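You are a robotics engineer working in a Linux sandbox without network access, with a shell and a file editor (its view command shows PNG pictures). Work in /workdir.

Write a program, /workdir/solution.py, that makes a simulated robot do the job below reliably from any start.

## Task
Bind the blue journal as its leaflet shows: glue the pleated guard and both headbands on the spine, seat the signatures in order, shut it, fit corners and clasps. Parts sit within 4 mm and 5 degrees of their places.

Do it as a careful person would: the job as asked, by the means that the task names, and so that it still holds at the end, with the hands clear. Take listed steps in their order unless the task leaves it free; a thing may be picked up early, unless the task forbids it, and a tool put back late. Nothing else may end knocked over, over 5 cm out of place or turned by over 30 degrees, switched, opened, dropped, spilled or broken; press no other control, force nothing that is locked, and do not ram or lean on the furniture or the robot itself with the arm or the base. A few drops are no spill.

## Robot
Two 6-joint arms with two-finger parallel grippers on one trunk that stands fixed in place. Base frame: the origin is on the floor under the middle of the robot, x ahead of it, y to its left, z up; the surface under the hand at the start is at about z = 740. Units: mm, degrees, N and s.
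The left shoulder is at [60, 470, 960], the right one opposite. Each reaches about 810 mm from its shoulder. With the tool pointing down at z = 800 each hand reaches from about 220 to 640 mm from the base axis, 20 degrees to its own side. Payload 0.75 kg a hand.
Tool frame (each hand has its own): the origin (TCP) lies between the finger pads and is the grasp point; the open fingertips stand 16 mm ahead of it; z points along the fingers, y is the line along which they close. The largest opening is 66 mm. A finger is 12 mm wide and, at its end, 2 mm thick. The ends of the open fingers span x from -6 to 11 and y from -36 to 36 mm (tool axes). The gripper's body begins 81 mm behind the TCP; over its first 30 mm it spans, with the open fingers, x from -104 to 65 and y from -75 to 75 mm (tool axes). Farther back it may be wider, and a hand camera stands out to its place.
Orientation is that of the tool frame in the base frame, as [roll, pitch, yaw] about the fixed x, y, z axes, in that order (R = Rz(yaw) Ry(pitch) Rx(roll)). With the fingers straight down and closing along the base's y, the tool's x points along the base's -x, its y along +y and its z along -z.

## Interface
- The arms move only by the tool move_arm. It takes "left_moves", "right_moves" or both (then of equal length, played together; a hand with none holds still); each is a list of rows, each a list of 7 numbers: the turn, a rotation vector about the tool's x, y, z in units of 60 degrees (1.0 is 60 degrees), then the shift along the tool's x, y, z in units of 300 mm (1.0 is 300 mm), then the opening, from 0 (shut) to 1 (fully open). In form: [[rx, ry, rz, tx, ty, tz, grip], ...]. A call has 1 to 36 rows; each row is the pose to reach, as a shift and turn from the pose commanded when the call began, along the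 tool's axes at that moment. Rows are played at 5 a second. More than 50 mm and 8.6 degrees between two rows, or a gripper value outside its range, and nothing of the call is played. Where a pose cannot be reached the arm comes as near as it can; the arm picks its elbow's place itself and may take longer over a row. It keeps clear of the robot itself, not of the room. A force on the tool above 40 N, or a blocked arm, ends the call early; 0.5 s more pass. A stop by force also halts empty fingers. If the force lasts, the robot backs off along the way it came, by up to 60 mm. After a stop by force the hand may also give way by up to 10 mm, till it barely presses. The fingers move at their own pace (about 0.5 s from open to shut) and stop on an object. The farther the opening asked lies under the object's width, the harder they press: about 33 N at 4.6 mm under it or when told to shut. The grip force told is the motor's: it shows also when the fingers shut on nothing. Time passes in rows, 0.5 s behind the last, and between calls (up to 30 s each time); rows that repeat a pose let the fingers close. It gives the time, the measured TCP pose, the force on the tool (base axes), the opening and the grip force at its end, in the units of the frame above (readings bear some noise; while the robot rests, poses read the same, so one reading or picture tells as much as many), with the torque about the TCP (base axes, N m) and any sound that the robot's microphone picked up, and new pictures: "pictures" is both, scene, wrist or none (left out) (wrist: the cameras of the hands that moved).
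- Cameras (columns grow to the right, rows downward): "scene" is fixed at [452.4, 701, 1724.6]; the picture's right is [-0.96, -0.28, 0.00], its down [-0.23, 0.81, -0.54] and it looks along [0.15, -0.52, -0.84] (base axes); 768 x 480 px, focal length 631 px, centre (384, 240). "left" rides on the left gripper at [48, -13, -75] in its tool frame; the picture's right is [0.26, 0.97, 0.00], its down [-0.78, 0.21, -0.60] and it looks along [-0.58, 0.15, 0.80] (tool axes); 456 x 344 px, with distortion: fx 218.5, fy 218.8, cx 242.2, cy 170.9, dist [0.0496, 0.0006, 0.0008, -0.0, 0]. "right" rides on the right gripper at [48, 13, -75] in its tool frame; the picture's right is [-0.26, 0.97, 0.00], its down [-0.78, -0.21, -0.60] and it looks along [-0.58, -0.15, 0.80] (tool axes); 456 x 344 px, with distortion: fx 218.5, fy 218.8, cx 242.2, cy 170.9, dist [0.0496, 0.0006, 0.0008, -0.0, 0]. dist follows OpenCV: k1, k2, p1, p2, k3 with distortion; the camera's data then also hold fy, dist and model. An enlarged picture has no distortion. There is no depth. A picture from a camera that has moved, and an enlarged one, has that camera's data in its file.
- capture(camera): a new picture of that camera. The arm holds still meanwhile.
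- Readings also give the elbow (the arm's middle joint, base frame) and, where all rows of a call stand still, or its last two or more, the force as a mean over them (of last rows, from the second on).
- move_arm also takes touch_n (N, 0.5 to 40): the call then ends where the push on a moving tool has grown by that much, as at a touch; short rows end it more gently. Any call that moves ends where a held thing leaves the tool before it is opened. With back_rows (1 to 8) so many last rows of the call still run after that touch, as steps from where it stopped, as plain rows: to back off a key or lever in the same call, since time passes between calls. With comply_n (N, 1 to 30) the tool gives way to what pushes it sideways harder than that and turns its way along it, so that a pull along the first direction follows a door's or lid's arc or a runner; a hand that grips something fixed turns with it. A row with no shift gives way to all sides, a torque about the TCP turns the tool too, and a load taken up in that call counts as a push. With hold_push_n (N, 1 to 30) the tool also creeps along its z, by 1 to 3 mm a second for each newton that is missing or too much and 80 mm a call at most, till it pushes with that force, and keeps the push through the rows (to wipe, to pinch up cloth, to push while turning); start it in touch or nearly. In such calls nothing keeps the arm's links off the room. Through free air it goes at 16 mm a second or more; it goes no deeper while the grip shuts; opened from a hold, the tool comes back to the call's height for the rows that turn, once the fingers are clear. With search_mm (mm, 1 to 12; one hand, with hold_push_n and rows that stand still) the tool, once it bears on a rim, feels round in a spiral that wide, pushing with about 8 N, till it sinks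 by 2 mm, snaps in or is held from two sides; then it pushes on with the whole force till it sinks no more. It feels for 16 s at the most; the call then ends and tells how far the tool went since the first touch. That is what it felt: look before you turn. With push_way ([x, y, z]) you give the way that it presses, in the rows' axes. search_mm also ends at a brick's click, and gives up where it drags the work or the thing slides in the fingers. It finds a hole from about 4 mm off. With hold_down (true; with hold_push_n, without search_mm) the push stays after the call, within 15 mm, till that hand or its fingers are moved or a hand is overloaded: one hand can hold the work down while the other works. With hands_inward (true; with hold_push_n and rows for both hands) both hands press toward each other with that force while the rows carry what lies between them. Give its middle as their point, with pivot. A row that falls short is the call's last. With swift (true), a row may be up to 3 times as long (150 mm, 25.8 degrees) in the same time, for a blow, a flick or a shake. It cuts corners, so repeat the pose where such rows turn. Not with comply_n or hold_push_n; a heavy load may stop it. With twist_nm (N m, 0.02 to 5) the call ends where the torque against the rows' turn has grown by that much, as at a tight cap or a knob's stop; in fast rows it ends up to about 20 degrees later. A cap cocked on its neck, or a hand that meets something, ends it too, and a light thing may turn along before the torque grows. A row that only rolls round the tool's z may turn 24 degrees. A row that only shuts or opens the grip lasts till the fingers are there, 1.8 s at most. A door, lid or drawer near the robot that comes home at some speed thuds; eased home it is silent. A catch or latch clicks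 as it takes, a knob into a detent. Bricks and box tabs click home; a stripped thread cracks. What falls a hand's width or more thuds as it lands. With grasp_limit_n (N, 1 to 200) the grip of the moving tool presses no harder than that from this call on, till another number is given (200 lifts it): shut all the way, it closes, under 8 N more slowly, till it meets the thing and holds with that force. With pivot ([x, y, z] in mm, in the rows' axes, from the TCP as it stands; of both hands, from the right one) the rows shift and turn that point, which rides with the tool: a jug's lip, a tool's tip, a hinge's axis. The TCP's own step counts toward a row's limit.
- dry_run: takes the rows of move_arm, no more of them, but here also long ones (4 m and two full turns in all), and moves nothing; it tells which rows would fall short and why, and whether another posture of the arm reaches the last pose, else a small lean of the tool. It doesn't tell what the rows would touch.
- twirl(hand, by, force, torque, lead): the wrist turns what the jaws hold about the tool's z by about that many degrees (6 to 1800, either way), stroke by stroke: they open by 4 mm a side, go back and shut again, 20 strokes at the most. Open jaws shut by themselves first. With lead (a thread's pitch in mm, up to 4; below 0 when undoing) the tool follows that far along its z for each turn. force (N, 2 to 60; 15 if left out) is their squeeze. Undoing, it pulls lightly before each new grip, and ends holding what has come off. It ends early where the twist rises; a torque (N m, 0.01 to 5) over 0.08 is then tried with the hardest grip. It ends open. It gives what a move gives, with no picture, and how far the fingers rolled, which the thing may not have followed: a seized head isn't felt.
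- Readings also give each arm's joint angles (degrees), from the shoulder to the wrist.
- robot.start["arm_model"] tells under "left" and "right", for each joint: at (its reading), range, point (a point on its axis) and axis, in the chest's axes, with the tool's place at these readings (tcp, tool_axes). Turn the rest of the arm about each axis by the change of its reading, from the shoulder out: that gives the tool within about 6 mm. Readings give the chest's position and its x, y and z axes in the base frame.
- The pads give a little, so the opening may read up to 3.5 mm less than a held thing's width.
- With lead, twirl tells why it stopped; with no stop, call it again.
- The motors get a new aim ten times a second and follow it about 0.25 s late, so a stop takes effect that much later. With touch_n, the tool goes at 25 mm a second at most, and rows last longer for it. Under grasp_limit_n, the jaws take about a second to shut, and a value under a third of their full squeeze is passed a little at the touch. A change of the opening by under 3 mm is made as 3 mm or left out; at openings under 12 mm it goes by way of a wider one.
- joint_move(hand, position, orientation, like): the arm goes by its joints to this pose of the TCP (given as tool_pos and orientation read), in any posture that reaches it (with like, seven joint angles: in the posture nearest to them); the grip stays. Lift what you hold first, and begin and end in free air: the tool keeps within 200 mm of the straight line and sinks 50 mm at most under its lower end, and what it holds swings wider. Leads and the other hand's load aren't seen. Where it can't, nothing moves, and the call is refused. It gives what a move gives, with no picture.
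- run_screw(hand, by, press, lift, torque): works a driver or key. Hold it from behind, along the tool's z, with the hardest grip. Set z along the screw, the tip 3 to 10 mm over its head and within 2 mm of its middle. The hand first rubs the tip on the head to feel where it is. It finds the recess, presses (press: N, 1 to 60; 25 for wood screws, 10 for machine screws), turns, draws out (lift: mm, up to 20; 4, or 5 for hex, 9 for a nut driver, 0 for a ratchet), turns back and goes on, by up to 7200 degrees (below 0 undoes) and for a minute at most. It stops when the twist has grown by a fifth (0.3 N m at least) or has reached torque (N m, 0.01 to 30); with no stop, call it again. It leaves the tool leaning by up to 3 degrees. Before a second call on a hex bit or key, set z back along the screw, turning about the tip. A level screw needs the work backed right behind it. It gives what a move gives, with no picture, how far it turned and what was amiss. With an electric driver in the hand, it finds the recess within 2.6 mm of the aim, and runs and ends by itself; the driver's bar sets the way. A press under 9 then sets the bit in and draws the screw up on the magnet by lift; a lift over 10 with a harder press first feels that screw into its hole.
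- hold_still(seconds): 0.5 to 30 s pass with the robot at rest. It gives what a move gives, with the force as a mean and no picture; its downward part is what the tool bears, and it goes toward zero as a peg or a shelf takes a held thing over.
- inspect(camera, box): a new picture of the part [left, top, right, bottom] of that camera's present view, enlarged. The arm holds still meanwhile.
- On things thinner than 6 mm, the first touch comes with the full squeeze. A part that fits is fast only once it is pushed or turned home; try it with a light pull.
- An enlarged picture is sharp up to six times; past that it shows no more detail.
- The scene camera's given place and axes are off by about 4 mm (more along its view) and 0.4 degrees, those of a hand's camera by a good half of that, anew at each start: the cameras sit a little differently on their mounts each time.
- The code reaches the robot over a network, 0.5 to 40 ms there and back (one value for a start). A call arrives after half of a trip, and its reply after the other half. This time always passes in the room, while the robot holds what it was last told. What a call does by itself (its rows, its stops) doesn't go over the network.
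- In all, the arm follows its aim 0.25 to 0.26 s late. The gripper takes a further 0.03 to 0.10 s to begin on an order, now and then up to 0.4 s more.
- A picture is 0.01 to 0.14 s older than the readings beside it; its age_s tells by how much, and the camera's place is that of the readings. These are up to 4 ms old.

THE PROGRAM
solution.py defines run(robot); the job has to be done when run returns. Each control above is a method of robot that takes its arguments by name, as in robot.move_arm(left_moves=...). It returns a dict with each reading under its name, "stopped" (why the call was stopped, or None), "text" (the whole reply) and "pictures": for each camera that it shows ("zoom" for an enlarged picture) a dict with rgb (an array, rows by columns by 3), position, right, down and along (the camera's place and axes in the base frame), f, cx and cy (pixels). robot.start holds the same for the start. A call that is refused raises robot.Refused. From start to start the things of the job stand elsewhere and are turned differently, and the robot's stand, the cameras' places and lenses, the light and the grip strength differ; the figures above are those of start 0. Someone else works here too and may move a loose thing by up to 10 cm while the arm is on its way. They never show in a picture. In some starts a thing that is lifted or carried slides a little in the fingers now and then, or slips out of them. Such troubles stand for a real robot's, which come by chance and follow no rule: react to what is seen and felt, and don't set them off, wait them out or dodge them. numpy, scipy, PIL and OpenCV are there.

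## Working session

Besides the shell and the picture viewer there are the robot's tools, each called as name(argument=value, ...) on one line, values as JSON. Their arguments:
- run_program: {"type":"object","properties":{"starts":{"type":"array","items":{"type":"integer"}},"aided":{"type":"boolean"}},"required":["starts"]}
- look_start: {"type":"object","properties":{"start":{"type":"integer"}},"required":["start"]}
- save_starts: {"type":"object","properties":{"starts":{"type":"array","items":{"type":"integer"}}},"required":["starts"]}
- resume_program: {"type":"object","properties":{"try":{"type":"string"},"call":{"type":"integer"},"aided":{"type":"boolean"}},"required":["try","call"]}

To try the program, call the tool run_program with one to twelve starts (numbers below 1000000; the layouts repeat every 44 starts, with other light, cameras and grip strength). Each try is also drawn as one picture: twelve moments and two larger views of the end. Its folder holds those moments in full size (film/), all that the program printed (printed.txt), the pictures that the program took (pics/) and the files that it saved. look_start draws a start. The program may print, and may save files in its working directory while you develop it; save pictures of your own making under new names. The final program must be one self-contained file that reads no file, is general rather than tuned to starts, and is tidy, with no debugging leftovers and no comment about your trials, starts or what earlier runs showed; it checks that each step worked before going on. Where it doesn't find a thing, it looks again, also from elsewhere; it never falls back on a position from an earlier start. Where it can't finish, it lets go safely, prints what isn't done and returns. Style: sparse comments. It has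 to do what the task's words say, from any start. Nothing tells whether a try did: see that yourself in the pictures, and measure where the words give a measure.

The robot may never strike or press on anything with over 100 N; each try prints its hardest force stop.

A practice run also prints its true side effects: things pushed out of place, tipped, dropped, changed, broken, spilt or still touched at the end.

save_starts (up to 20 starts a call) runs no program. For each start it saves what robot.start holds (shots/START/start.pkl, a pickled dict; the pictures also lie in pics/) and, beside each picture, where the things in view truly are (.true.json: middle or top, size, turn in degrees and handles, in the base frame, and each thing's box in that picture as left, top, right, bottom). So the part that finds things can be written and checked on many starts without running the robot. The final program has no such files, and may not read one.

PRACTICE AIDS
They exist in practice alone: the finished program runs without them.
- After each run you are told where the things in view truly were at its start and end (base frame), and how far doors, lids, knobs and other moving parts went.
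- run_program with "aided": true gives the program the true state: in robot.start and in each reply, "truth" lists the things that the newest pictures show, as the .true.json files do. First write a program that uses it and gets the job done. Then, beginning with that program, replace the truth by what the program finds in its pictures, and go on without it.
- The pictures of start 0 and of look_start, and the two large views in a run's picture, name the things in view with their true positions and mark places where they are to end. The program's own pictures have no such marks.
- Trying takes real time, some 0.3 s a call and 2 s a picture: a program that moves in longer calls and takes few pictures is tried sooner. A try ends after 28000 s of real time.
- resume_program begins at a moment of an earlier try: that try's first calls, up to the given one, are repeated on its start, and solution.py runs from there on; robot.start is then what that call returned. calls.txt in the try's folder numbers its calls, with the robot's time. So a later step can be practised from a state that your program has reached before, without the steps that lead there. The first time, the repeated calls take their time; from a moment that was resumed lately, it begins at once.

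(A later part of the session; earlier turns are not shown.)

```bash
cd /workdir && cat src/h_grasp.py
```

```text
# ---------------------------------------------------------------- taking and setting down

Hold = namedtuple('Hold', 'point axis width cost')
Grip = namedtuple('Grip', 'pose width opening approach twist', defaults=(None, 0))
Plan = namedtuple('Plan', 'cost grip goal awkwardness')
HOLDS = {
    GUARD: [Hold((x, 0, 9), Y, 37.4, abs(x) / 15) for x in (0, -20, 20, -40, 40)],
    BAND: [Hold((x, 0, z), Y, 36, abs(x) / 2 + (z - 10) / 3) for x in (0, -2, 2, -4, 4) for z in (10, 13, 15)],
    CLASP: [Hold((0, 0, -6), Y, 57.8, 0)],
    CORNER: [Hold((-8, 0, -5), Y, 7.2, 0)],
    BOTTLE: [Hold((0, 0, 70), rot(a * Z) @ Y, 34, 0) for a in range(0, 180, 15)],
    **{SIGNATURES[colour]: [Hold((tab + x, 0, 100), Y, 4.8, abs(x) / 4) for x in (0, -3, 3)] for colour, tab in TAB.items()}}
# For moving a part out of an awkward place.
SPARE_HOLDS = {
    GUARD: HOLDS[GUARD] + [Hold((x, 0, 13), Y, 37.4, 1 + abs(x) / 15) for x in (0, -30, 30, -55, 55)],
    BAND: [Hold((x, 0, z), Y, 36, abs(x) / 4) for x, z in ((0, 10), (0, 13), (-4.5, 10), (4.5, 10))]
    + [Hold((0, y, 11), X, 8, abs(y) / 8) for y in (0, -9, 9)] + [Hold((x, 0, 8), Z, 16, 1) for x in (-4.5, 4.5)],
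    CLASP: HOLDS[CLASP] + [Hold((0, y, -1), X, 15.8, 1 + abs(y) / 15) for y in (0, -15, 15)]}
STANCES = [UPRIGHT, ON_SIDE, ON_SIDE.T]


def pinching(point, R):
    return pose(np.asarray(point, float) - R @ PINCH, R)


def slant(T):
    return np.degrees(np.arccos(np.clip(-T[2, 2], -1, 1)))


def strain(hand, T):
    """The cost of how far the hand leans at T, and how near it is to the ends of its reach there or a little higher."""
    return (slant(T) / 25) ** 2 + 80 / max(min(hand.ease(above(T, up)) for up in (0, 25)), 0.01)


def close_ups(shape, poses):
    """Lists of points to be seen together: a part at those poses, and each end of the guard."""
    points, x = np.vstack([apply(T, shape.corners) for T in poses]), np.tile(shape.corners[:, 0], len(poses))
    return [points] + [points[way * x > 70] for way in (1, -1) if shape is GUARD]


class Handler(Finder):
    def plan(self, hand, part, goals, holds=None, lift=25, yielding=(), twist=0):
        """The best Plan to take the part and bring it to one of the goals (given by its index); its cost is inf if there is none.

        With a twist, the fingers come turned by that much; they swing the part round as they shut, or hold it askew."""
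        options = []
        for hold in holds or HOLDS[part.shape]:
            start = nudge(part.T @ pose(hold.point), np.r_[0, 0, 0, twist * Z]) @ inv(pose(hold.point))
            across = unit(np.cross(hold.axis, Z if abs(hold.axis[2]) < 0.5 else X))
            for z in (rot(turn * hold.axis) @ across for turn in range(0, 360, 5)):
                for y in (hold.axis, -hold.axis) if start[2, :3] @ z < -0.45 else ():
                    G = pinching(hold.point, np.c_[np.cross(y, z), y, z])
                    first = min(hand.ease(over(start @ G, up)) for up in (0, lift))
                    for k, goal in enumerate(goals) if first > 2 else ():
                        ease = min(first, *(hand.ease(above(goal @ G, up)) for up in (0, lift))) if slant(goal @ G) < 63 else 0
                        if ease > 2:
                            pick = (slant(start @ G) / 25) ** 2
                            cost = pick + (slant(goal @ G) / 25) ** 2 + 80 / ease + hold.cost
                            options.append((cost, pick + 80 / first, start @ G, G, hold.width, k))
        best = Plan(np.inf, None, None, np.inf)
        for cost, pick, T, G, width, k in sorted(options, key=lambda option: option[0])[:700]:
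            if cost < best.cost:
                cost += self.squeeze(hand, goals[k] @ G, (width - 1, width + 4), [part, *yielding], 0, 2 * (best.cost - cost)) / 2
            for spare in (10, 6, 4, 2.5) if cost < best.cost else ():
                opening, tight = min(width + 2 * spare + abs(twist) / 2, 66), 2 / spare - 0.2
                tight += self.squeeze(hand, T, [opening], [], 0.7, best.cost - cost - tight)
                if cost + tight < best.cost:
                    best = Plan(cost + tight, Grip(G, width, opening, inv(part.T) @ T, abs(twist)), k, pick + tight)
        self.note('plan', None, what=part.name, n=len(options), **(dict(twist=twist) if twist else {}), **(dict(cost=best.cost, awk=best.awkwardness, slants=[slant(T @ best.grip.pose) for T in (part.T, goals[best.goal])], at=apply(best.grip.pose, PINCH), open=best.grip.opening) if best.grip else {}))
        return best

    def squeeze(self, hand, T, gaps, but, least, most):
        """The cost of how tight it is for the gripper at T and over it; inf under the least room or over the most cost."""
        cost = 0
        for up, gap in product((0, 10, 25, 50), gaps):
            room = self.room(hand, over(T, up), gap, but, 4) if cost < most else 0
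            if room <= least:
                return np.inf
            cost = max(cost, 3 / room - 0.75)
        return cost

    def entry(self, hand, T, gap):
        """How far over T the gripper is free to move about."""
        return next((up for up in range(4, 120, 2) if all(
            self.room(hand, pose(d) @ over(T, up), gap, most=2) > 1.5 for d in 3 * np.array([X, -X, Y, -Y]))), 120)

    def hover(self, hand, T, height):
        return next((over(T, up) for up in range(int(height), 0, -5) if hand.ease(over(T, up)) > 3), T)

    def see(self, hands, part, also=(), spots=None):
        """Looks, and makes sure that the part is there."""
        fit = self.look(hands, [part, *also], spots)
        if fit.share(part) < 0.3 and fit.length(part)[1] > 60:
            raise Trouble(f'the {part.name} is not where it was')
        return fit

    def check_on(self, hand, part):
        try:
            self.see([hand], part)
        except Trouble:
            self.doubt(part)
            raise

    def take(self, hand, part, grip, force=200, lift=35):
        """A loose part is lifted away from the binding board's near edge, which may jut out over the table's."""
        try:
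            self.reach_for(hand, part, grip)
            hand.jaws(0, grasp_limit_n=force)
            self.note('take', None, hand, part=part, end=gap_between(part.T @ grip.approach, hand.tool.T), gap=hand.gap)
            skews = np.radians(np.linspace(0, grip.twist))
            misses = np.abs((grip.width + 11 * np.sin(skews)) / np.cos(skews) - 0.8 - hand.gap)
            if misses.min() > 2.2:
                raise Trouble(f'the fingers missed the {part.name}')
        except Trouble:
            self.doubt(part)
            raise
        self.clasped(hand, part, grip._replace(pose=between(grip.pose, grip.approach, misses.argmin() / len(misses))))
        up = self.hover(hand, hand.meant, lift)
        inward = pose(max(-105 - apply(inv(self.board.T), part.middle)[0], 0) * self.board.R[:, 0]) @ up
        free = part.shape in LOOSE and all(self.room(hand, between(hand.meant, inward, t), most=2) > 1 for t in (0.25, 0.5, 0.75, 1))
        hand.line(inward if free and hand.ease(inward) > 3 else up, 7)

    def reach_for(self, hand, part, grip):
        at = lambda up: over(part.T @ grip.approach, up)
        hand.jaws(grip.opening)
        up = max(self.entry(hand, at(0), grip.opening), 8)
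        self.travel(hand, self.hover(hand, at(0), up + 40))
        self.see([hand], part)
        self.travel(hand, self.hover(hand, at(0), up + 12))
        run = (at(0) - at(12))[:3, 3]
        hand.settle(at(up), run, tries=1)
        self.see([hand], part)
        if hand.ease(at(0)) < 0 or self.room(hand, at(0), most=1) < -0.7:
            raise Trouble(f'the {part.name} has to be taken in another way')
        hand.settle(at(up), run, 0.9)
        hand.step(at(0))

    def clasped(self, hand, part, grip):
        """The shut fingers have centred the part and squared it to their faces."""
        if part.shape in LOOSE and part.parent is self.board:
            part.origin = part.local
        part.taken = inv(self.board.T) @ hand.tool.T
        sway = np.sqrt(turned(part.cov, hand.tool.R.T @ part.parent.R)[4, 4]) + part.shape.radius / 200
        part.attach(hand.tool)
        hand.held, hand.held_gap = part, hand.gap
        off = gap_between(part.local @ grip.approach @ pose(PINCH), pose(PINCH)) * [1, 0, 1, 0, 1, 0]
        part.local = nudge(pose(PINCH), off) @ inv(grip.pose @ pose(PINCH))
        reach, up = carry(part.local[:3, 3] - PINCH), hand.tool.R[2]
        swung = grip.twist * np.array([np.r_[0, 0, 0, up / 5], np.r_[np.cross(up, Y) / 3, 0, 0, 0]])
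        part.cov = reach @ (spread((0.8, 0.25, 0.8), (0.3, sway, 0.4)) + swung.T @ swung) @ reach.T
        part.play = reach @ spread((0.3, 0.05, 0.3), (0.05, part.shape.radius / 300, 0.05)) @ reach.T
        part.stray = reach @ spread((4, 0.5, 4), (0.5, 8, 0.5)) @ reach.T

    def watch(self, hand, target, T, yaw=70):
        """Sets the other hand where it sees the target while this one works at T; gives the hands that see it."""
        helper = hand.mate
        busy = [solid for up in (0, 60) for solid in hand.solids(above(T, up), 66)]
        view = self.viewpoint(helper, target, 230, 25, -yaw * helper.side, busy)
        if view is None:
            return [hand]
        elsewhere = (np.abs(gap_between(view, helper.meant)) > [30, 30, 30, 7, 7, 7]).any()
        if elsewhere or clearance(helper.solids(helper.meant, 66), busy, APART) < APART:
            if helper.gap < 60:
                helper.jaws(66)
            self.travel(helper, view)
        return [hand, helper]

    def approach(self, hand, there, target, T):
        """Goes there, with the other hand set to watch; if that has had to make way, it comes back."""
        for _ in range(2):
            eyes = self.watch(hand, target, T)
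            post = hand.mate.goal
            self.travel(hand, there)
            if hand.mate.goal is post:
                return eyes
            self.note('sent away', None)
        return [hand]

    def bring(self, hand, goal, up, also=(), run=-12 * Z):
        """Brings what the hand holds to that height over its goal, a function that gives the pose it is to have."""
        part = hand.held
        target = lambda: goal() @ inv(part.local)
        spots = lambda: close_ups(part.shape, [part.T, goal()])
        eyes = self.approach(hand, self.hover(hand, pose(-2 * run * [1, 1, 0]) @ target(), up + 30),
                             apply(above(goal(), up), part.shape.middle), target())
        self.see(eyes, part, [self.spine, *also], spots())
        self.travel(hand, pose(-run) @ above(target(), up))
        hand.settle(above(target(), up), run, tries=1)
        self.see(eyes, part, [self.spine, *also], spots())
        hand.settle(above(target(), up), run)
        self.note('bring', None, hand, part=part, miss=gap_between(above(target(), up), hand.tool.T))

    def lower(self, hand, T, end):
        """Goes down in short steps to that height over T, unless it is held up; gives how far it stays above that."""
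        start, up = hand.meant, hand.meant[2, 3] - T[2, 3]
        for height in np.linspace(up, end, int((up - end) / 3) + 2)[1:]:
            hand.step(between(start, above(T, end), (up - height) / (up - end)))
            lag = hand.tool.p[2] - hand.meant[2, 3]
            self.note('down', None, miss=np.r_[height, hand.tool.p - hand.meant[:3, 3]])
            if lag > 4.5 + 2 * (height < up - 12):
                break
            hand.adapt(0.5 * (height > 1 and lag < 1.5))
        self.note('lower', None, hand, part=hand.held, miss=gap_between(hand.tool.T, T))
        return hand.tool.p[2] - T[2, 3] - end

    def edge_over(self, hand, T):
        """Moves sideways, just above the glue, till the hand is over T; gives how far it is still off."""
        for tries_left in (2, 1, 0):
            miss = (T[:3, 3] - hand.tool.p) * [1, 1, 0]
            off, touching = np.linalg.norm(miss @ self.spine.R * [1, 0.7, 0]), hand.tool.p[2] < T[2, 3] + 1
            self.note('down', None, miss=np.r_[tries_left, hand.tool.p - T[:3, 3]])
            if off < 1 or not tries_left or (touching and off < 1.8):
                return off * (not touching)
            hand.step(above(pose(miss) @ hand.meant, 2 * touching))

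    def release(self, hand, parent, up=40):
        part, hand.held = hand.held, None
        part.attach(parent)
        part.cov, part.play, part.stray = spread(1, 1), spread(0.2, 0.3), None
        gaps = [hand.held_gap + more for more in (13, 9, 7)]
        hand.jaws(next((gap for gap in gaps if self.room(hand, hand.tool.T, gap, [part], 1) > 0.5), gaps[-1]))
        hand.line(self.hover(hand, hand.meant, up), 8)

    def set_down(self, hand, local, up=10):
        """Puts what the hand holds at that pose on the binding board."""
        part = hand.held
        target = lambda: self.board.T @ local @ inv(part.local)
        self.travel(hand, self.hover(hand, target(), up + 25))
        known = len(self.parts)
        self.see([hand], part)
        if len(self.parts) < known:
            raise Trouble('something has been moved')
        aims = [target()]
        if part is self.bottle:
            across = unit(np.cross(target()[:3, 1], Z))
            aims = [self.board.T @ part.taken] + [pose(aside * across) @ target() for aside in (0, -2, 2)]
        for T in aims:
            hand.settle(above(T, up), tolerance=0.9)
            if self.lower(hand, T, -2) < 6:
                break
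            hand.line(above(T, up), 6)
        else:
            self.unsettle(part.shape in LOOSE)
            raise Trouble(f'the {part.name} cannot be set down there')
        self.release(hand, self.board, up + 35)
        if part.shape in LOOSE:
            local = self.resting(part.shape, apply(local, part.shape.middle), rot(-tipping(local)) @ local[:3, :3])
        part.local, part.cov, part.play = local, 3 * FLAT, 0.1 * FLAT
        self.check_on(hand, part)

    def free_places(self, hand, part, face):
        """For each turn of the part, the roomiest place on the binding board that is in good reach.

        A headband is stood up on the open back board, where the hand has room to lean; it is laid there with its roll in reach."""
        cover = self.covers[1]
        inward = (shoulder(hand.side) - apply(cover.T, 74 * Y)) * [1, 1, 0]
        high = part.shape is BAND and face is not UPRIGHT and cover.R[2, 2] > 0.99 and np.linalg.norm(inward) < 530
        spots = np.array(list(product(range(-100, 101, 10), range(-370, -139, 10), [DECK])))
        if high:
            spots = apply(self.spine.local @ cover.local, [(x, 74, 0) for x in (0, 25, -25, 50, -50)])
        others = apply(inv(self.board.T), np.vstack([apply(b.T, b.shape.probes) for b in self.things([part, self.table])]))
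        tree = cKDTree(others[others[:, 2] > spots[0, 2] + 2, :2])
        far = np.linalg.norm((apply(self.board.T, spots) - shoulder(hand.side))[:, :2], axis=1)
        for R in (rot(yaw * Z) @ face for yaw in range(0, 360, 30)):
            foot = spots[:, None] + (part.shape.probes[::len(part.shape.probes) // 40] - part.shape.middle) @ R.T
            room = np.minimum(tree.query(foot[..., :2])[0].min(1), 70) * on_deck(foot, 6).all(1)
            best = np.argmax(room - np.maximum(far - 500, 0) / 4 - 1000 * (room < 10))
            if room[best] >= 10 and not (high and R[:, 2] @ unit(inward) < -0.2):
                yield self.resting(part.shape, spots[best], R)

    def place_for(self, hand):
        """A free place for the loose part in the hand."""
        def cost(place):
            T = self.board.T @ place @ inv(part.local)
            return strain(hand, T) + min(self.squeeze(hand, T, [hand.gap + 5], [part], 0, 10), 99) + 4 * (place[2, 2] < 0.5)

        part = hand.held
        self.survey()
        return min([place for face in STANCES for place in self.free_places(hand, part, face)] or [part.origin], key=cost)

    def rearrange(self, part, limit=np.inf):
        """Moves a loose part to a free place on the binding board, upright if it can; False if it can't be taken.

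        One that lay on its side is let go leaning a little, and rocks onto its foot."""
        faces = [rot(-10 * part.R[2, 0] * Y)] + STANCES[1:] if abs(part.R[2, 2]) < 0.5 else [UPRIGHT]
        hands = sorted(self.hands, key=lambda hand: abs(part.p[1] - shoulder(hand.side)[1]) - 150 * (hand is self.right))
        for twist, hand, face in product((0, 28, -28) if limit == np.inf else [0], hands, faces):
            places = list(self.free_places(hand, part, face))
            holds = [hold for hold in SPARE_HOLDS[part.shape] if not twist or hold.width < part.shape.radius]
            plan = self.plan(hand, part, [self.board.T @ place for place in places], holds, twist=twist)
            if plan.cost < limit:
                self.take(hand, part, plan.grip)
                self.set_down(hand, self.place_for(hand) if twist else places[plan.goal])
                return True
        return False

    def drag(self, goal):
        """Slides the binding board to that pose, one hand on a corner stand and one on the rack."""
        grips = {self.right: Grip(pinching((-95, STANDS[1], 5), lean(0)), 4, 20),
                 self.left: Grip(pinching((-42, RACK[-1], -8), rot(-2 * X) @ lean(0)), 18, 24)}
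        for hand, grip in grips.items():
            hand.jaws(grip.opening)
            self.travel(hand, above(self.board.T @ grip.pose, 100))
            self.look([hand])
            T = self.board.T @ grip.pose
            hand.settle(above(T, 90), tolerance=1.5, tries=2)
            hand.line(above(T, 22), 10)
            self.look([hand], spots=[T[:3, 3] + box(25, 25, 25)])
            hand.settle(above(T, 12), -8 * Z, 1.0, 3)
            hand.step(T)
            hand.jaws(0, grasp_limit_n=200)
            if abs(hand.gap - grip.width) > 2.5:
                raise Trouble('there is no hold on the binding board')
        self.unsettle()
        marks = apply(inv(self.board.T), [hand.tool.p for hand in grips])
        for _ in range(3):
            now, meant = self.board.T, [hand.meant for hand in grips]
            far = np.linalg.norm(apply(goal, marks) - apply(now, marks), axis=1).max()
            if far < 2.5:
                break
            steps = [between(now, goal, t) @ inv(now) for t in np.linspace(0, 1, int(far / 6) + 2)[1:]]
            try:
                play({hand: hand.orders([hand.joints_for(D @ T) for D in steps]) for hand, T in zip(grips, meant)})
            finally:
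                ends = np.array([hand.tool.p for hand in grips])
                a, b = np.diff(ends, axis=0)[0], np.diff(marks, axis=0)[0]
                R = rot(np.degrees(np.arctan2(a[1], a[0]) - np.arctan2(b[1], b[0])) * Z)
                self.board.T = pose([*(ends.mean(0) - R @ marks.mean(0))[:2], LEVEL], R)
        self.note('drag', None, miss=gap_between(self.board.T, goal), p=self.board.p)
        for hand in grips:
            hand.relax()
        for hand, grip in grips.items():
            hand.jaws(grip.opening)
            hand.shift(100 * Z, 10)
        self.doubt_hands()

    def unsettle(self, all_of_them=False):
        """Loose parts that don't lie wholly on the binding board will have to be found anew."""
        for part in self.things():
            if part.shape in LOOSE and part.parent is self.board and (all_of_them or not self.settled(part)):
                self.doubt(part)
```

```bash
cd /workdir && cat src/g_find.py
```

```text
# ---------------------------------------------------------------- finding the loose parts

UPRIGHT, ON_SIDE = np.eye(3), rot(90 * Y)
LOOSE = {GUARD: ('pleated guard', 1), BAND: ('headband', 2), CLASP: ('clasp', 2)}
FACES = {GUARD: [(UPRIGHT, 180)], BAND: [(UPRIGHT, 180), (ON_SIDE, 360)], CLASP: [(UPRIGHT, 180), (ON_SIDE, 360)]}
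TILTS = np.array([rot((a, b, 0)) for a, b in product(range(-32, 33), repeat=2)
                  if 0 < np.hypot(a, b) <= 32 and (a * b == 0 or a % 8 == b % 8 == 0)])
# Pleats and stripes repeat by this much, so a fit may be off by one of them.
REPEAT = {GUARD: PITCH, BAND: 4.4}
# Where the right hand looks for loose parts: the spot on the binding board, distance, dip and direction.
OUTLOOKS = [((10, -280), 380, 65, 0), ((-130, -260), 340, 78, 0), ((-130, -20), 340, 70, 30), ((140, -280), 280, 60, 45),
            ((-90, -370), 260, 88, 0), ((60, -380), 260, 60, -35), ((190, -130), 300, 60, 30), ((0, -60), 330, 60, 45),
            ((-110, -330), 260, 60, 60), ((-110, 150), 380, 55, 60)]
SURE = 0.63
BARE = ('wood', 'mat', 'block', 'cream', 'lining')


def on_deck(p, margin=0):
    return (np.abs(p[..., 0] + 20) < 142 - margin) & (np.abs(p[..., 1]) < 390 - margin)


def tipping(T):
    """The turn by which a lying part is off the level."""
    up = T[:3, np.abs(T[2, :3]).argmax()]
    return unit(np.cross(Z, up * np.sign(up[2]))) * np.degrees(np.arccos(min(abs(up[2]), 1)))


def lying(part, mm, degrees):
    """How unsure the pose of a lying part is: it slides and turns on what bears it, and rocks if it is tipped over an edge."""
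    tilt = tipping(part.T)
    tipped = np.linalg.norm(tilt) > 2
    rock = np.r_[0, 0, 0, unit(tilt) * degrees / 40] * tipped
    cov = turned(spread((mm, mm, mm / (4 if tipped else 40)), (0.03, 0.03, degrees)), rot(tilt)) + np.outer(rock, rock)
    reach = carry(part.p - part.middle)
    return reach @ cov @ reach.T


class Chart:
    """A view laid out on a level grid over the binding board, to tell parts by their colours."""

    def __init__(self, view, world, board, middle, reach, step, wood=None):
        x, y = np.meshgrid(*(np.arange(m - r, m + r, step) for m, r in zip(middle, reach)))
        self.view, self.step, self.points = view, step, np.dstack([x, y, np.full_like(x, DECK + 8)])
        p = apply(board.T, self.points)
        self.uv, depth = view.project(p)
        seen, stuff = view.inside(self.uv, 1) & (depth > 20) & (np.linalg.norm(p - view.camera.p, axis=-1) < 520), np.full(x.shape, -1)
        stuff[seen] = view.cast(world, self.uv[seen])[2]
        self.bare, self.mat = (cv2.erode(np.uint8(np.isin(stuff, [STUFF.index(name) for name in names])), np.ones((3, 3), np.uint8))
                               for names in (BARE, ['mat']))
        colour, deck = np.log(view.sample(self.uv) + 14), stuff == STUFF.index('wood')
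        self.wood = np.median(colour[deck], 0) if wood is None and deck.any() else wood
        red, green, blue = (colour - (np.log(COLOUR['wood']) if self.wood is None else self.wood)).transpose(2, 0, 1)
        pink = red + blue - 2 * green
        glare = deck & (colour[..., :2].min(-1) > np.log(256))
        self.cues = {BAND: pink > 0.24, CLASP: (pink < -0.19) & (red - green > -0.22) | glare,
                     GUARD: (blue - red > 0.08) & (red - green > -0.17) & (red < -0.35)}
        self.pale = (pink > 0.14) & (red > -0.8) | (blue - red > 0.15) & (red > -0.3) & (self.mat > 0)

    def hints(self, shape):
        """Spots that have the colours of that kind of part while nothing known stands there."""
        least, usual = {BAND: (4, 35), CLASP: (20, 130), GUARD: (120, 650)}[shape]
        _, _, stats, middles = cv2.connectedComponentsWithStats(self.bare * (self.pale if shape is BAND else self.cues[shape]))
        blobs = [(abs(np.log(area / usual)), k) for k, area in enumerate(stats[:, 4]) if k and least <= area < 4 * usual]
        return [self.points[0, 0] + self.step * np.r_[middles[k], 0] for _, k in sorted(blobs)[:5]]

    def single_out(self, shape):
        """Keeps to the patch of the part's colour that is largest and nearest the middle."""
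        mask = cv2.morphologyEx(self.cues[shape] * self.bare, cv2.MORPH_CLOSE, np.ones((5, 5), np.uint8))
        n, labels, stats, middles = cv2.connectedComponentsWithStats(mask)
        off = np.linalg.norm(middles / len(mask) - 0.5, axis=1)
        self.patch = labels == (1 + np.argmax(stats[1:, 4] * np.exp(-(off[1:] / 0.2) ** 2)) if n > 1 else -1)
        self.patch &= self.bare > 0
        return self

    def covered(self, part):
        """The cells that the coloured bits of the part would cover."""
        stuff = self.view.cast([part], self.uv.reshape(-1, 2))[2].reshape(self.bare.shape)
        return (stuff >= 0) & (stuff != STUFF.index('cloth')) & (self.bare > 0)

    def overlap(self, part):
        covered = self.covered(part)
        return (2 * (covered & self.patch).sum() + 10) / (covered.sum() + self.patch.sum() + 20)

    def offset(self, part):
        """The shift (board frame) that would bring the part onto the patch."""
        covered = self.covered(part)
        return self.points[self.patch].mean(0) - self.points[covered].mean(0) if covered.any() and self.patch.any() else np.zeros(3)


class Finder(Bench):
    def ground(self, p):
        """The height of what lies under points (board frame)."""
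        case = apply(inv(self.board.T), np.vstack([c.corners for c in self.covers]))
        on_case = ((p[..., :2] > case.min(0)[:2]) & (p[..., :2] < case.max(0)[:2])).all(-1)
        return np.where(on_case, 0, np.where(on_deck(p), DECK, MAT))

    def rests(self, shape, spot, R):
        """The ways for a part to lie with its middle about over the spot: flat, or tipped over an edge (board frame)."""
        under = (shape.probes - shape.middle) @ R.T
        under = under[under[:, 2] < under[:, 2].min() + 3]
        sides = ConvexHull(under[:, :2]).equations
        under = under[(under[:, :2] @ sides[:, :2].T + sides[:, 2]).max(1) > -1.2]
        under = under[np.argsort(under[:, 2])]
        under, spot, ways = under[np.unique(under[:, :2] // 1.5, axis=0, return_index=True)[1]], spot * [1, 1, 0], {}
        shifts = np.vstack([np.zeros(3), box(2.5, 2.5, 0)[::2]])
        for shift, ground in zip(shifts, self.ground(under + spot + shifts[:, None])):
            high, low = ground.max(), ground.min()
            borne = under[ground == high, :2]
            flat = (borne.min(0) < 0).all() and (borne.max(0) > 0).all()
            if (flat, high) not in ways:
                tilt, height = UPRIGHT, high - ((shape.corners - shape.middle) @ R[2]).min()
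                if not flat:
                    p = under @ TILTS.transpose(0, 2, 1) + spot + shift
                    foot, prop = (low - p[..., 2]).max(1), np.where(self.ground(p) == high, high - p[..., 2], -99).max(1)
                    k = np.argmin(np.maximum(foot, prop) + 2 * np.abs(foot - prop))
                    tilt, height = TILTS[k], max(foot[k], prop[k])
                ways[flat, high] = pose(spot + height * Z - tilt @ R @ shape.middle, tilt @ R)
        return ways

    def resting(self, shape, spot, R):
        return next(iter(self.rests(shape, spot, R).values()))

    def guesses(self, chart, part, spot):
        """Level poses of the part near the spot that would cover the chart's patch."""
        shape = part.shape
        for face, turn in FACES[shape]:
            found = []
            for R in (rot(yaw * Z) @ face for yaw in range(0, turn, 5 if shape is GUARD else 10)):
                part.local = pose([*spot[:2], DECK + 8] - R @ shape.middle, R)
                for _ in range(2):
                    part.local = pose(chart.offset(part)) @ part.local
                found.append((chart.overlap(part), part.local))
            yield from (local for _, local in sorted(found, key=lambda option: -option[0])[:3])

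    def lays(self, shape, view, local):
        """The ways for a part to rest so that the view shows it about as at that pose."""
        eye, R, ways = apply(inv(self.board.T), view.camera.p), rot(-tipping(local)) @ local[:3, :3], {}
        ray = apply(local, shape.middle) - eye
        for height in np.ptp(shape.corners @ R[2]) / 2 + np.r_[MAT:DECK + 1, 0]:
            for way, rest in self.rests(shape, eye + ray * (height - eye[2]) / ray[2], R).items():
                miss = abs(apply(rest, shape.middle)[2] - height)
                if miss < ways.get(way, (1.2,))[0]:
                    ways[way] = miss, rest
        return [rest for _, rest in ways.values()]

    def near_edge(self, part):
        return np.ptp(self.ground(apply(part.local, part.shape.probes) + box(3, 3, 0)[:, None])) > 0

    def identify(self, charts, part, spot):
        """Lays the part where it fits the charts best near the spot; gives how well that is."""
        world, views = self.things(), [chart.view for chart in charts]
        earlier = {view.camera: (view.camera.T, spread(1.5, 0.01)) for view in views[:-1]}

        def tried(local, doubt):
            part.local = local
            search(views, [part], world, part, lying(part, doubt, min(2 + 2 * doubt, 6)), 700)
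            fit = refine(views, [part], world, {part: (self.board.T @ local, lying(part, 2 + doubt, 6)), **earlier})
            whole = sum(e.weight.sum() * e.spacing for e in outline(views, [part], [], margin=-1e4))
            score = fit.share() * min(fit.length()[1] / (0.6 * whole + 1), 1)
            score = score ** 0.75 * np.mean([chart.overlap(part) for chart in charts]) ** 0.25
            for camera, (T, _) in earlier.items():
                camera.T = T
            return score, part.local, fit.cov[part] + 0.2 / len(views) ** 2 * lying(part, 2, 6)

        shape, rank = part.shape, lambda options: sorted(options, key=lambda option: -option[0])
        found = rank(tried(rest, doubt) for chart in charts for local in self.guesses(chart, part, spot)
                     for rest in self.lays(shape, chart.view, local) for doubt in (0.4, 1 + shape.radius / 20))
        shifts = {way * REPEAT.get(shape, 0) for way in (0, 1, -1)}
        found = rank(tried(rest, 0.5) for score, local, _ in found[:3] if score > 0.3 for shift in shifts
                     for rest in self.lays(shape, views[-1], local @ pose(shift * Y)))
        if not found:
            return 0
        score, part.local, cov = found[0]
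        part.cov, part.play = (turned(c, self.board.R.T) for c in (cov, lying(part, 0.3, 0.3)))
        return score

    def of(self, shape):
        return [part for part in self.parts if part.shape is shape]

    def missing(self, shapes=LOOSE):
        return [shape for shape in shapes if len(self.of(shape)) < LOOSE[shape][1]]

    def settled(self, part):
        """Whether the part lies flat on the binding board, so that it rides along."""
        p = apply(inv(self.board.T), part.corners)
        return p[:, 2].min() > DECK - 1.5 and on_deck(p, -20).all() and on_deck(p.mean(0), 4)

    def doubt(self, part):
        """A loose part will be sought anew; another one will be looked for round where it was."""
        if part.shape in LOOSE and (part.parent is self.board or part.middle[2] < LEVEL + 60):
            self.parts.remove(part)
        else:
            part.cov = part.cov + 100 * part.play

    def look(self, hands, things=(), spots=None):
        """Also notices loose parts that are no longer where they lay."""
        fit = super().look(hands, things, spots)
        for part in self.things(things):
            if part.shape in LOOSE and part.parent is self.board and fit.length(part)[1] > 90 and fit.share(part) < 0.3 * fit.share():
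                self.note('GONE', None, part=part, share=fit.share(part), n=fit.length(part)[1])
                self.doubt(part)
        return fit

    def close_up(self, hand, shape, spot, wood):
        reach = shape.radius + 14
        view = hand.picture(apply(self.board.T, spot + box(reach, reach, 8)))
        view.camera, view.blinds = Frame(view.camera.T), [Body(b.name, b.shape, b.T) for b in self.arms()]
        level = spot + (spot - apply(inv(self.board.T), view.camera.p)) * (spot[2] - DECK - 8) / (view.camera.p[2] - LEVEL - spot[2])
        return Chart(view, self.everything(), self.board, level, (reach, reach), reach / 36, wood).single_out(shape)

    def spot_parts(self, hand):
        """Adds the missing parts that the hand sees; a doubtful one gets a second look from the side."""
        whole, leads = Chart(self.look([hand]).views[0], self.everything(), self.board, (30, -15), (260, 455), 3), []
        for shape in self.missing():
            sure = len(self.of(shape))
            for spot in whole.hints(shape):
                if sure < LOOSE[shape][1]:
                    part, chart = Body(LOOSE[shape][0], shape, parent=self.board), self.close_up(hand, shape, spot, whole.wood)
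                    score = self.identify([chart], part, spot)
                    self.note('lead', chart.view, hand, part=part, score=score, spot=spot)
                    leads.append((score, part, chart))
                    sure += score > SURE
        for score, part, chart in sorted(leads, key=lambda lead: -lead[0]):
            spot = apply(part.local, part.shape.middle)
            known = any((np.abs(apply(inv(other.T), part.middle) - other.shape.middle) < other.shape.high - other.shape.middle + 2).all()
                        for other in self.parts)
            if known or score < 0.4 or not self.missing([part.shape]):
                continue
            least = SURE
            if score < least or self.near_edge(part):
                around = np.vstack([np.zeros(3), 12 * np.array([X, -X, Y, -Y])])
                seen_from = np.degrees(np.arctan2(*(part.middle - chart.view.camera.p)[1::-1]))
                sides = sorted((70, -45, 15), key=lambda yaw: -min(abs(yaw - seen_from), 70))
                poses = (self.viewpoint(hand, part.middle + 6 * Z, 200 + part.shape.radius, 52, yaw, around=around) for yaw in sides)
                if any(T is not None and self.get_to(hand, T) for T in poses):
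                    self.look([hand])
                    second = self.close_up(hand, part.shape, spot, whole.wood)
                    score, least = self.identify([chart, second], part, spot), 0.47
                    self.note('second', second.view, hand, part=part, score=score, spot=spot)
            if score > least:
                self.parts.append(part)

    def survey(self, shapes=LOOSE):
        """Looks from one place after the other till all parts of these kinds are known."""
        hand = self.right
        for spot, distance, dip, yaw in OUTLOOKS:
            T = self.viewpoint(hand, apply(self.board.T, [*spot, DECK + 10]), distance, dip, yaw) if self.missing(shapes) else None
            if T is not None and self.get_to(hand, T):
                if not hand.held and hand.grip < 1:
                    hand.jaws(66)
                self.spot_parts(hand)

    def need(self, shapes):
        self.survey(shapes)
        if self.missing(shapes):
            raise Trouble(f'a {LOOSE[self.missing(shapes)[0]][0]} is not to be found')

    def read_rack(self, signatures):
        """Sorts the signatures into the rack's slots by the colours of their tabs."""
        hand = self.left
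        T = self.viewpoint(hand, apply(self.board.T, [-10, RACK[2] - 30, 75]), 260, 62, -15)
        if T is None:
            raise Trouble('the rack cannot be seen')
        self.travel(hand, T)
        self.look([hand])
        view = hand.picture(np.vstack([s.corners[s.corners[:, 2] > LEVEL + 50] for s in signatures]))
        patch = np.array(list(product((-5, 0, 5), range(-8, 9, 2), (96, 100, 104)))) + [-10, 0, DECK]
        cost = np.zeros((len(ORDER), len(RACK)))
        for (i, colour), (j, y) in product(enumerate(ORDER), enumerate(RACK)):
            seen = tone(view.sample(view.project(apply(self.board.T, patch + [TAB[colour], y, 0]))[0][None])[0])
            cost[i, j] = np.percentile(np.linalg.norm((seen - tone(COLOUR[colour]))[:, 1:], axis=1), 15)
        for signature, j in zip(signatures, linear_sum_assignment(cost)[1]):
            signature.local = signature.origin = pose([-10, RACK[j], DECK])
        self.note('rack', view, hand, slots=linear_sum_assignment(cost)[1], cost=cost.min(1), next=np.sort(cost, 1)[:, 1])
```

```bash
cd /workdir && cat src/f_bench.py
```

```text
# ---------------------------------------------------------------- the bench: what is where, and how to get there

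FLAT = spread((1, 1, 0.02), (0.01, 0.01, 0.7))
APART, PALM_ROOM = 72, 5


def lean(angle, yaw=0):
    """The tool's axes when its fingers lean away from the robot."""
    return rot(yaw * Z) @ rot(-angle * Y) @ DOWN


def placed(bodies):
    return [(b.shape, b.T) for b in bodies]


def in_sight(eye, target, solids, but):
    """Whether nothing lies between the eye and the target, but within that distance of it."""
    far = np.linalg.norm(target - eye)
    return all(shape.cast(apply(inv(T), eye), ((target - eye) / far @ T[:3, :3])[None])[0][0] > far - but for shape, T in solids)


class Bench:
    def __init__(self, robot):
        self.robot = robot
        self.left, self.right = self.hands = Hand(robot, 'left'), Hand(robot, 'right')
        self.left.mate, self.right.mate = self.right, self.left
        self.scene = Frame(picture_pose(robot.start['pictures']['scene']))
        self.scene_cov = spread(4, 0.4)
        self.table = Body('table', TABLE, pose([500, 0, LEVEL]))
        self.board = Body('binding board', BOARD, pose([500, 90, LEVEL]))
        self.spine = Body('case', SPINE, parent=self.board)
        self.spine.cov = self.spine.play = 0.2 * FLAT
        self.covers = [Body('front board', FRONT, parent=self.spine), Body('back board', BACK, parent=self.spine)]
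        for cover, yaw in zip(self.covers, (0, 180)):
            cover.local = pose(R=rot(yaw * Z)) @ pose(23 * Y)
            cover.cov = cover.play = spread(0.01, (1, 0.01, 0.01))
        self.parts, self.obstacles = [], [Body('trunk', TRUNK)]

    def add(self, name, shape, local, cov, play=0.1 * FLAT):
        part = Body(name, shape, self.board.T @ local, self.board)
        part.cov, part.play, part.origin, part.seating = cov, play, local, (cov, play)
        self.parts.append(part)
        return part

    def things(self, but=()):
        """All that stands on the table."""
        return [b for b in [self.table, self.board, self.spine] + self.covers + self.parts
                if b not in but and not any(b.rides(h.tool) for h in self.hands)]

    def arms(self):
        return [b for h in self.hands for b in h.fingers + h.limbs + [h.palm, h.held] if b]

    def everything(self):
        return self.things() + self.arms()

    # -- seeing

    def scene_view(self, points=None):
        return zoomed(self.robot, 'scene', self.robot.start['pictures']['scene'], self.scene, points, 4)

    def find(self, thing, marks, radius, yaws):
        """Finds the binding board or the case in the scene camera's view, by those marks on it."""
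        view, before = self.scene_view(), (thing.T, self.scene.T)
        thing.T = scan(view, marks, self.things(), thing, radius, 7, yaws)[0][1]
        search([view], marks, self.everything(), thing, 4 * FLAT)
        ends = [box(140, (0, y), 10) for y in (390, -390)] if thing is self.board else [box(90, 140, (0, 110))]
        views = [view] + [self.scene_view(apply(thing.T, end)) for end in ends]
        priors = {thing: (thing.T, 16 * FLAT), self.scene: (self.scene.T, self.scene_cov)}
        fit = refine(views, marks, self.everything(), priors)
        self.note('find', None, what=thing.name, share=fit.share(), p=thing.p, yaw=heading(thing.T))
        if fit.share() < 0.5:
            thing.T, self.scene.T = before
            return False
        self.scene_cov = spread(0.5, 0.03)
        return True

    def find_board(self, radius, yaws, but=()):
        marks = [b for b in self.marks() if b not in but]
        if not (self.find(self.board, marks, radius, yaws) or self.find(self.board, marks, 300, range(-32, 33, 4))):
            raise Trouble('the binding board is not to be found')
        self.doubt_hands()

    def doubt_hands(self):
        """The hands are calibrated by the binding board, so they take over what is unsure about its place."""
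        for hand in self.hands:
            hand.cov[6:12, 6:12] += spread((1.5, 1.5, 0), (0, 0, 0.2))

    def marks(self):
        """The things whose places are known well enough to find a camera by them."""
        return [b for b in self.things([self.table]) if b.cov is None or np.trace(b.cov[:3, :3]) < 3]

    def locate(self, hand):
        """Finds the hand from its whole view, and gives that."""
        view, world, marks = hand.picture(), self.everything(), self.marks()
        T, cov = hand.prior()
        best = 0, T
        for k in range(3):
            hand.tool.T = T
            if k or np.trace(cov[:3, :3]) > 9:
                search([view], marks, world, hand.tool, cov * (1 + k), tries=3000)
                search([view], marks, world, hand.tool, spread(2, 0.7))
            fit = refine([view], marks, world, {hand.tool: (T, cov)})
            if fit.share() > best[0]:
                best = fit.share(), hand.tool.T
            if fit.share() > 0.62:
                break
        hand.tool.T = best[1] if best[0] > 0.45 else T
        self.note('locate', view, hand, share=best[0], n=fit.length()[1], d=gap_between(best[1], T))
        if best[0] <= 0.45 and fit.length()[1] > 500:
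            raise Trouble('the binding board is not where it was')
        return view

    def look(self, hands, things=(), spots=None):
        """Fits the hands and the things to new pictures of the spots (lists of points; else the things themselves)."""
        views, priors = [], {}
        for hand in hands:
            priors[hand.tool] = hand.prior()
            views += [self.locate(hand)] + [hand.picture(p) for p in spots or [b.corners for b in things]]
        world = self.everything()
        seen = self.marks() + [b for b in things if b not in self.marks()]
        priors.update({thing: (thing.T, turned(thing.cov + thing.play, thing.parent.R)) for thing in things})
        was = {frame: frame.local for frame in priors}

        def fitted(priors):
            for frame in priors:
                frame.local = was[frame]
            for thing in things:
                if np.trace(priors[thing][1]) > 12:
                    search(views, [b for b in world if b.rides(thing)], world, thing, priors[thing][1], 2500)
            return refine(views, seen, world, priors, widths=(5, 3, 1.8)), {frame: frame.local for frame in priors}, priors

        fit, poses, priors = fitted(priors)
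        for thing in things:
            if fit.share(thing) < 0.62:
                stray = 200 * thing.play if thing.stray is None else thing.stray
                strayed = fitted({**priors, thing: (priors[thing][0], priors[thing][1] + turned(stray, thing.parent.R))})
                if strayed[0].share(thing) > fit.share(thing) + 0.12:
                    self.note('STRAYED', None, what=thing.name, was=fit.share(thing), now=strayed[0].share(thing))
                    fit, poses, priors = strayed
        for frame, local in poses.items():
            frame.local = local
        for hand in hands:
            hand.learn(hand.tool.T, fit.cov[hand.tool])
        for thing in things:
            thing.cov = turned(fit.cov[thing], thing.parent.R.T)
        for v in views:
            self.note('look', v, fit=fit, things=things, priors=priors, was=was, last=v is views[-1])
        return fit

    def note(self, *a, **k):
        pass

    # -- moving

    def room(self, hand, T, gap=None, but=(), most=25.0):
        """How far the gripper at T, and what it holds, is from the things on the table and from the robot."""
        gap = hand.gap if gap is None else gap
        *mine, palm = hand.solids(T, gap)
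        most, others = min(most, 3 * hand.leeway(T, gap)), placed(self.things(but) + self.obstacles)
        if hand.held and hand.held not in but:
            mine.append((hand.held.shape, T @ hand.held.local))
        return clearance(mine, others, clearance([palm], others, most + PALM_ROOM) - PALM_ROOM)

    def apart(self, hand, T):
        """How far the gripper at T is from the other one."""
        return clearance(hand.solids(T, hand.gap), placed(hand.mate.fingers + [hand.mate.palm]), APART)

    def bottom(self, hand, T):
        solids = hand.solids(T, 66) + ([(hand.held.shape, T @ hand.held.local)] if hand.held else [])
        return min(apply(P, shape.corners)[:, 2].min() for shape, P in solids)

    def top(self):
        return max(b.corners[:, 2].max() for b in self.things())

    def raised(self, hand, T, height):
        """T lifted till nothing of the hand is under that height; it leans and draws in as far as the reach asks for."""
        inward = unit((shoulder(hand.side) - T[:3, 3]) * [1, 1, 0])
        axis = T[:3, 1] * np.sign(np.cross(T[:3, 2], T[:3, 1]) @ inward)
        for k in range(30):
            P = nudge(T, np.r_[10 * max(k - 6, 0) * inward, 6 * min(k, 6) * axis])
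            P = above(P, max(height - self.bottom(hand, P), 0))
            if hand.ease(P) > 4:
                return P
        return T

    def free(self, hand, start, path, need):
        dense = [hand.true_pose(q) for a, b in zip([hand.joints_for(start)] + path, path) for q in ((a + b) / 2, b)]
        least = min(self.apart(hand, start), APART) - 6
        return all(self.room(hand, T, most=need + 1) > need and self.apart(hand, T) > least for T in dense)

    def route(self, hand, start, T):
        """Joint angles from start to T through free air: directly where there is room, else over the top."""
        first, last = (min(0.7 * self.room(hand, P) - 1, 16) for P in (start, T))
        path = hand.arc(start, T)
        if self.free(hand, start, path, max(min(first, last), min(np.linalg.norm(T[:3, 3] - start[:3, 3]) / 6 - 15, 12))):
            return path
        for height in self.top() + np.array([-75, -45, -10, 25, 85]):
            A, B = self.raised(hand, start, height), self.raised(hand, T, height)
            up, over, down = hand.straight(start, A, 22), hand.arc(A, B), hand.straight(B, T, 18)
            if self.free(hand, A, over, 16) and self.free(hand, start, up, first) and self.free(hand, B, down, last):
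                return up + over + over[-1:] + down
        return None

    def get_to(self, hand, T, may_ask=True):
        """Moves to T, if there is a free way; the other hand makes way where it has to."""
        if hand.adrift:
            hand.step(hand.tool.T)
        path = self.route(hand, hand.meant, T) if self.apart(hand, T) >= APART else None
        if path is None:
            return may_ask and self.get_to(hand.mate, self.parking(hand.mate, [0]), False) and self.get_to(hand, T, False)
        if not hand.follow(path + path[-1:]):
            raise Trouble(f'the {hand.name} arm fell short on its way')
        hand.adapt(0.35)
        return True

    def travel(self, hand, T):
        if not self.get_to(hand, T):
            raise Trouble(f'the {hand.name} arm has no free way')

    def parking(self, hand, turns=(-30, -55, 0, 25)):
        """A pose over the hand's own side of the table that is, as far as can be, out of the scene camera's way."""
        spots = apply(self.board.T, list(product((-180, -20, 140), range(-400, 401, 100), [0])))
        options = []
        for turn in turns:
            R = rot(turn * hand.side * Z)
            T = pose(shoulder(hand.side) + R @ [270, 0, 60], R @ lean(0))
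            arm = hand.solids(T, 66) + [(LIMB, P) for P in limbs(hand.side, inverse(hand.side, T))]
            options.append((sum(not in_sight(self.scene.p, p, arm, 0) for p in spots), T))
        return min(options, key=lambda option: option[0])[1]

    def park(self):
        for hand in sorted(self.hands, key=lambda hand: -hand.tool.p[2]):
            self.travel(hand, self.parking(hand))

    def viewpoint(self, hand, target, distance, dip, yaw, busy=(), around=((0, 0, 0),)):
        """A pose from which the hand's camera sees the target from about that distance and direction, clear of the busy solids."""
        camera, options = hand.camera.local, []
        for more, up, side, steeper, turn in product(range(0, 250, 25), (0.4, 0.25, 0.55), (0, -0.4, 0.4),
                                                     (0, -10, 10, 20, -20, 35), (0, -15, 15, -35, 35)):
            cost = more / 50 + abs(up - 0.4) * 3 + abs(side) + abs(steeper) / 12 + abs(turn) / 18
            options.append((cost, distance + more, (side, -up, 1), dip + steeper, yaw + turn))
        for _, far, spot, down, way in sorted(options):
            sight = camera[:3, :3] @ unit(np.array(spot))
            level = DOWN @ sight
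            R = lean(np.degrees(np.arctan2(-level[2], level[0])) - down)
            R = rot((way - np.degrees(np.arctan2((R @ sight)[1], (R @ sight)[0]))) * Z) @ R
            T = pose(target - R @ (camera[:3, 3] + sight * far), R)
            if (hand.ease(T) > 8 and all(in_sight(apply(T, camera[:3, 3]), target + d, placed(self.things()), 15) for d in around)
                    and self.room(hand, T) > 20 and clearance(hand.solids(T, hand.gap), busy, APART + 6) > APART + 5):
                return T
        return None
```

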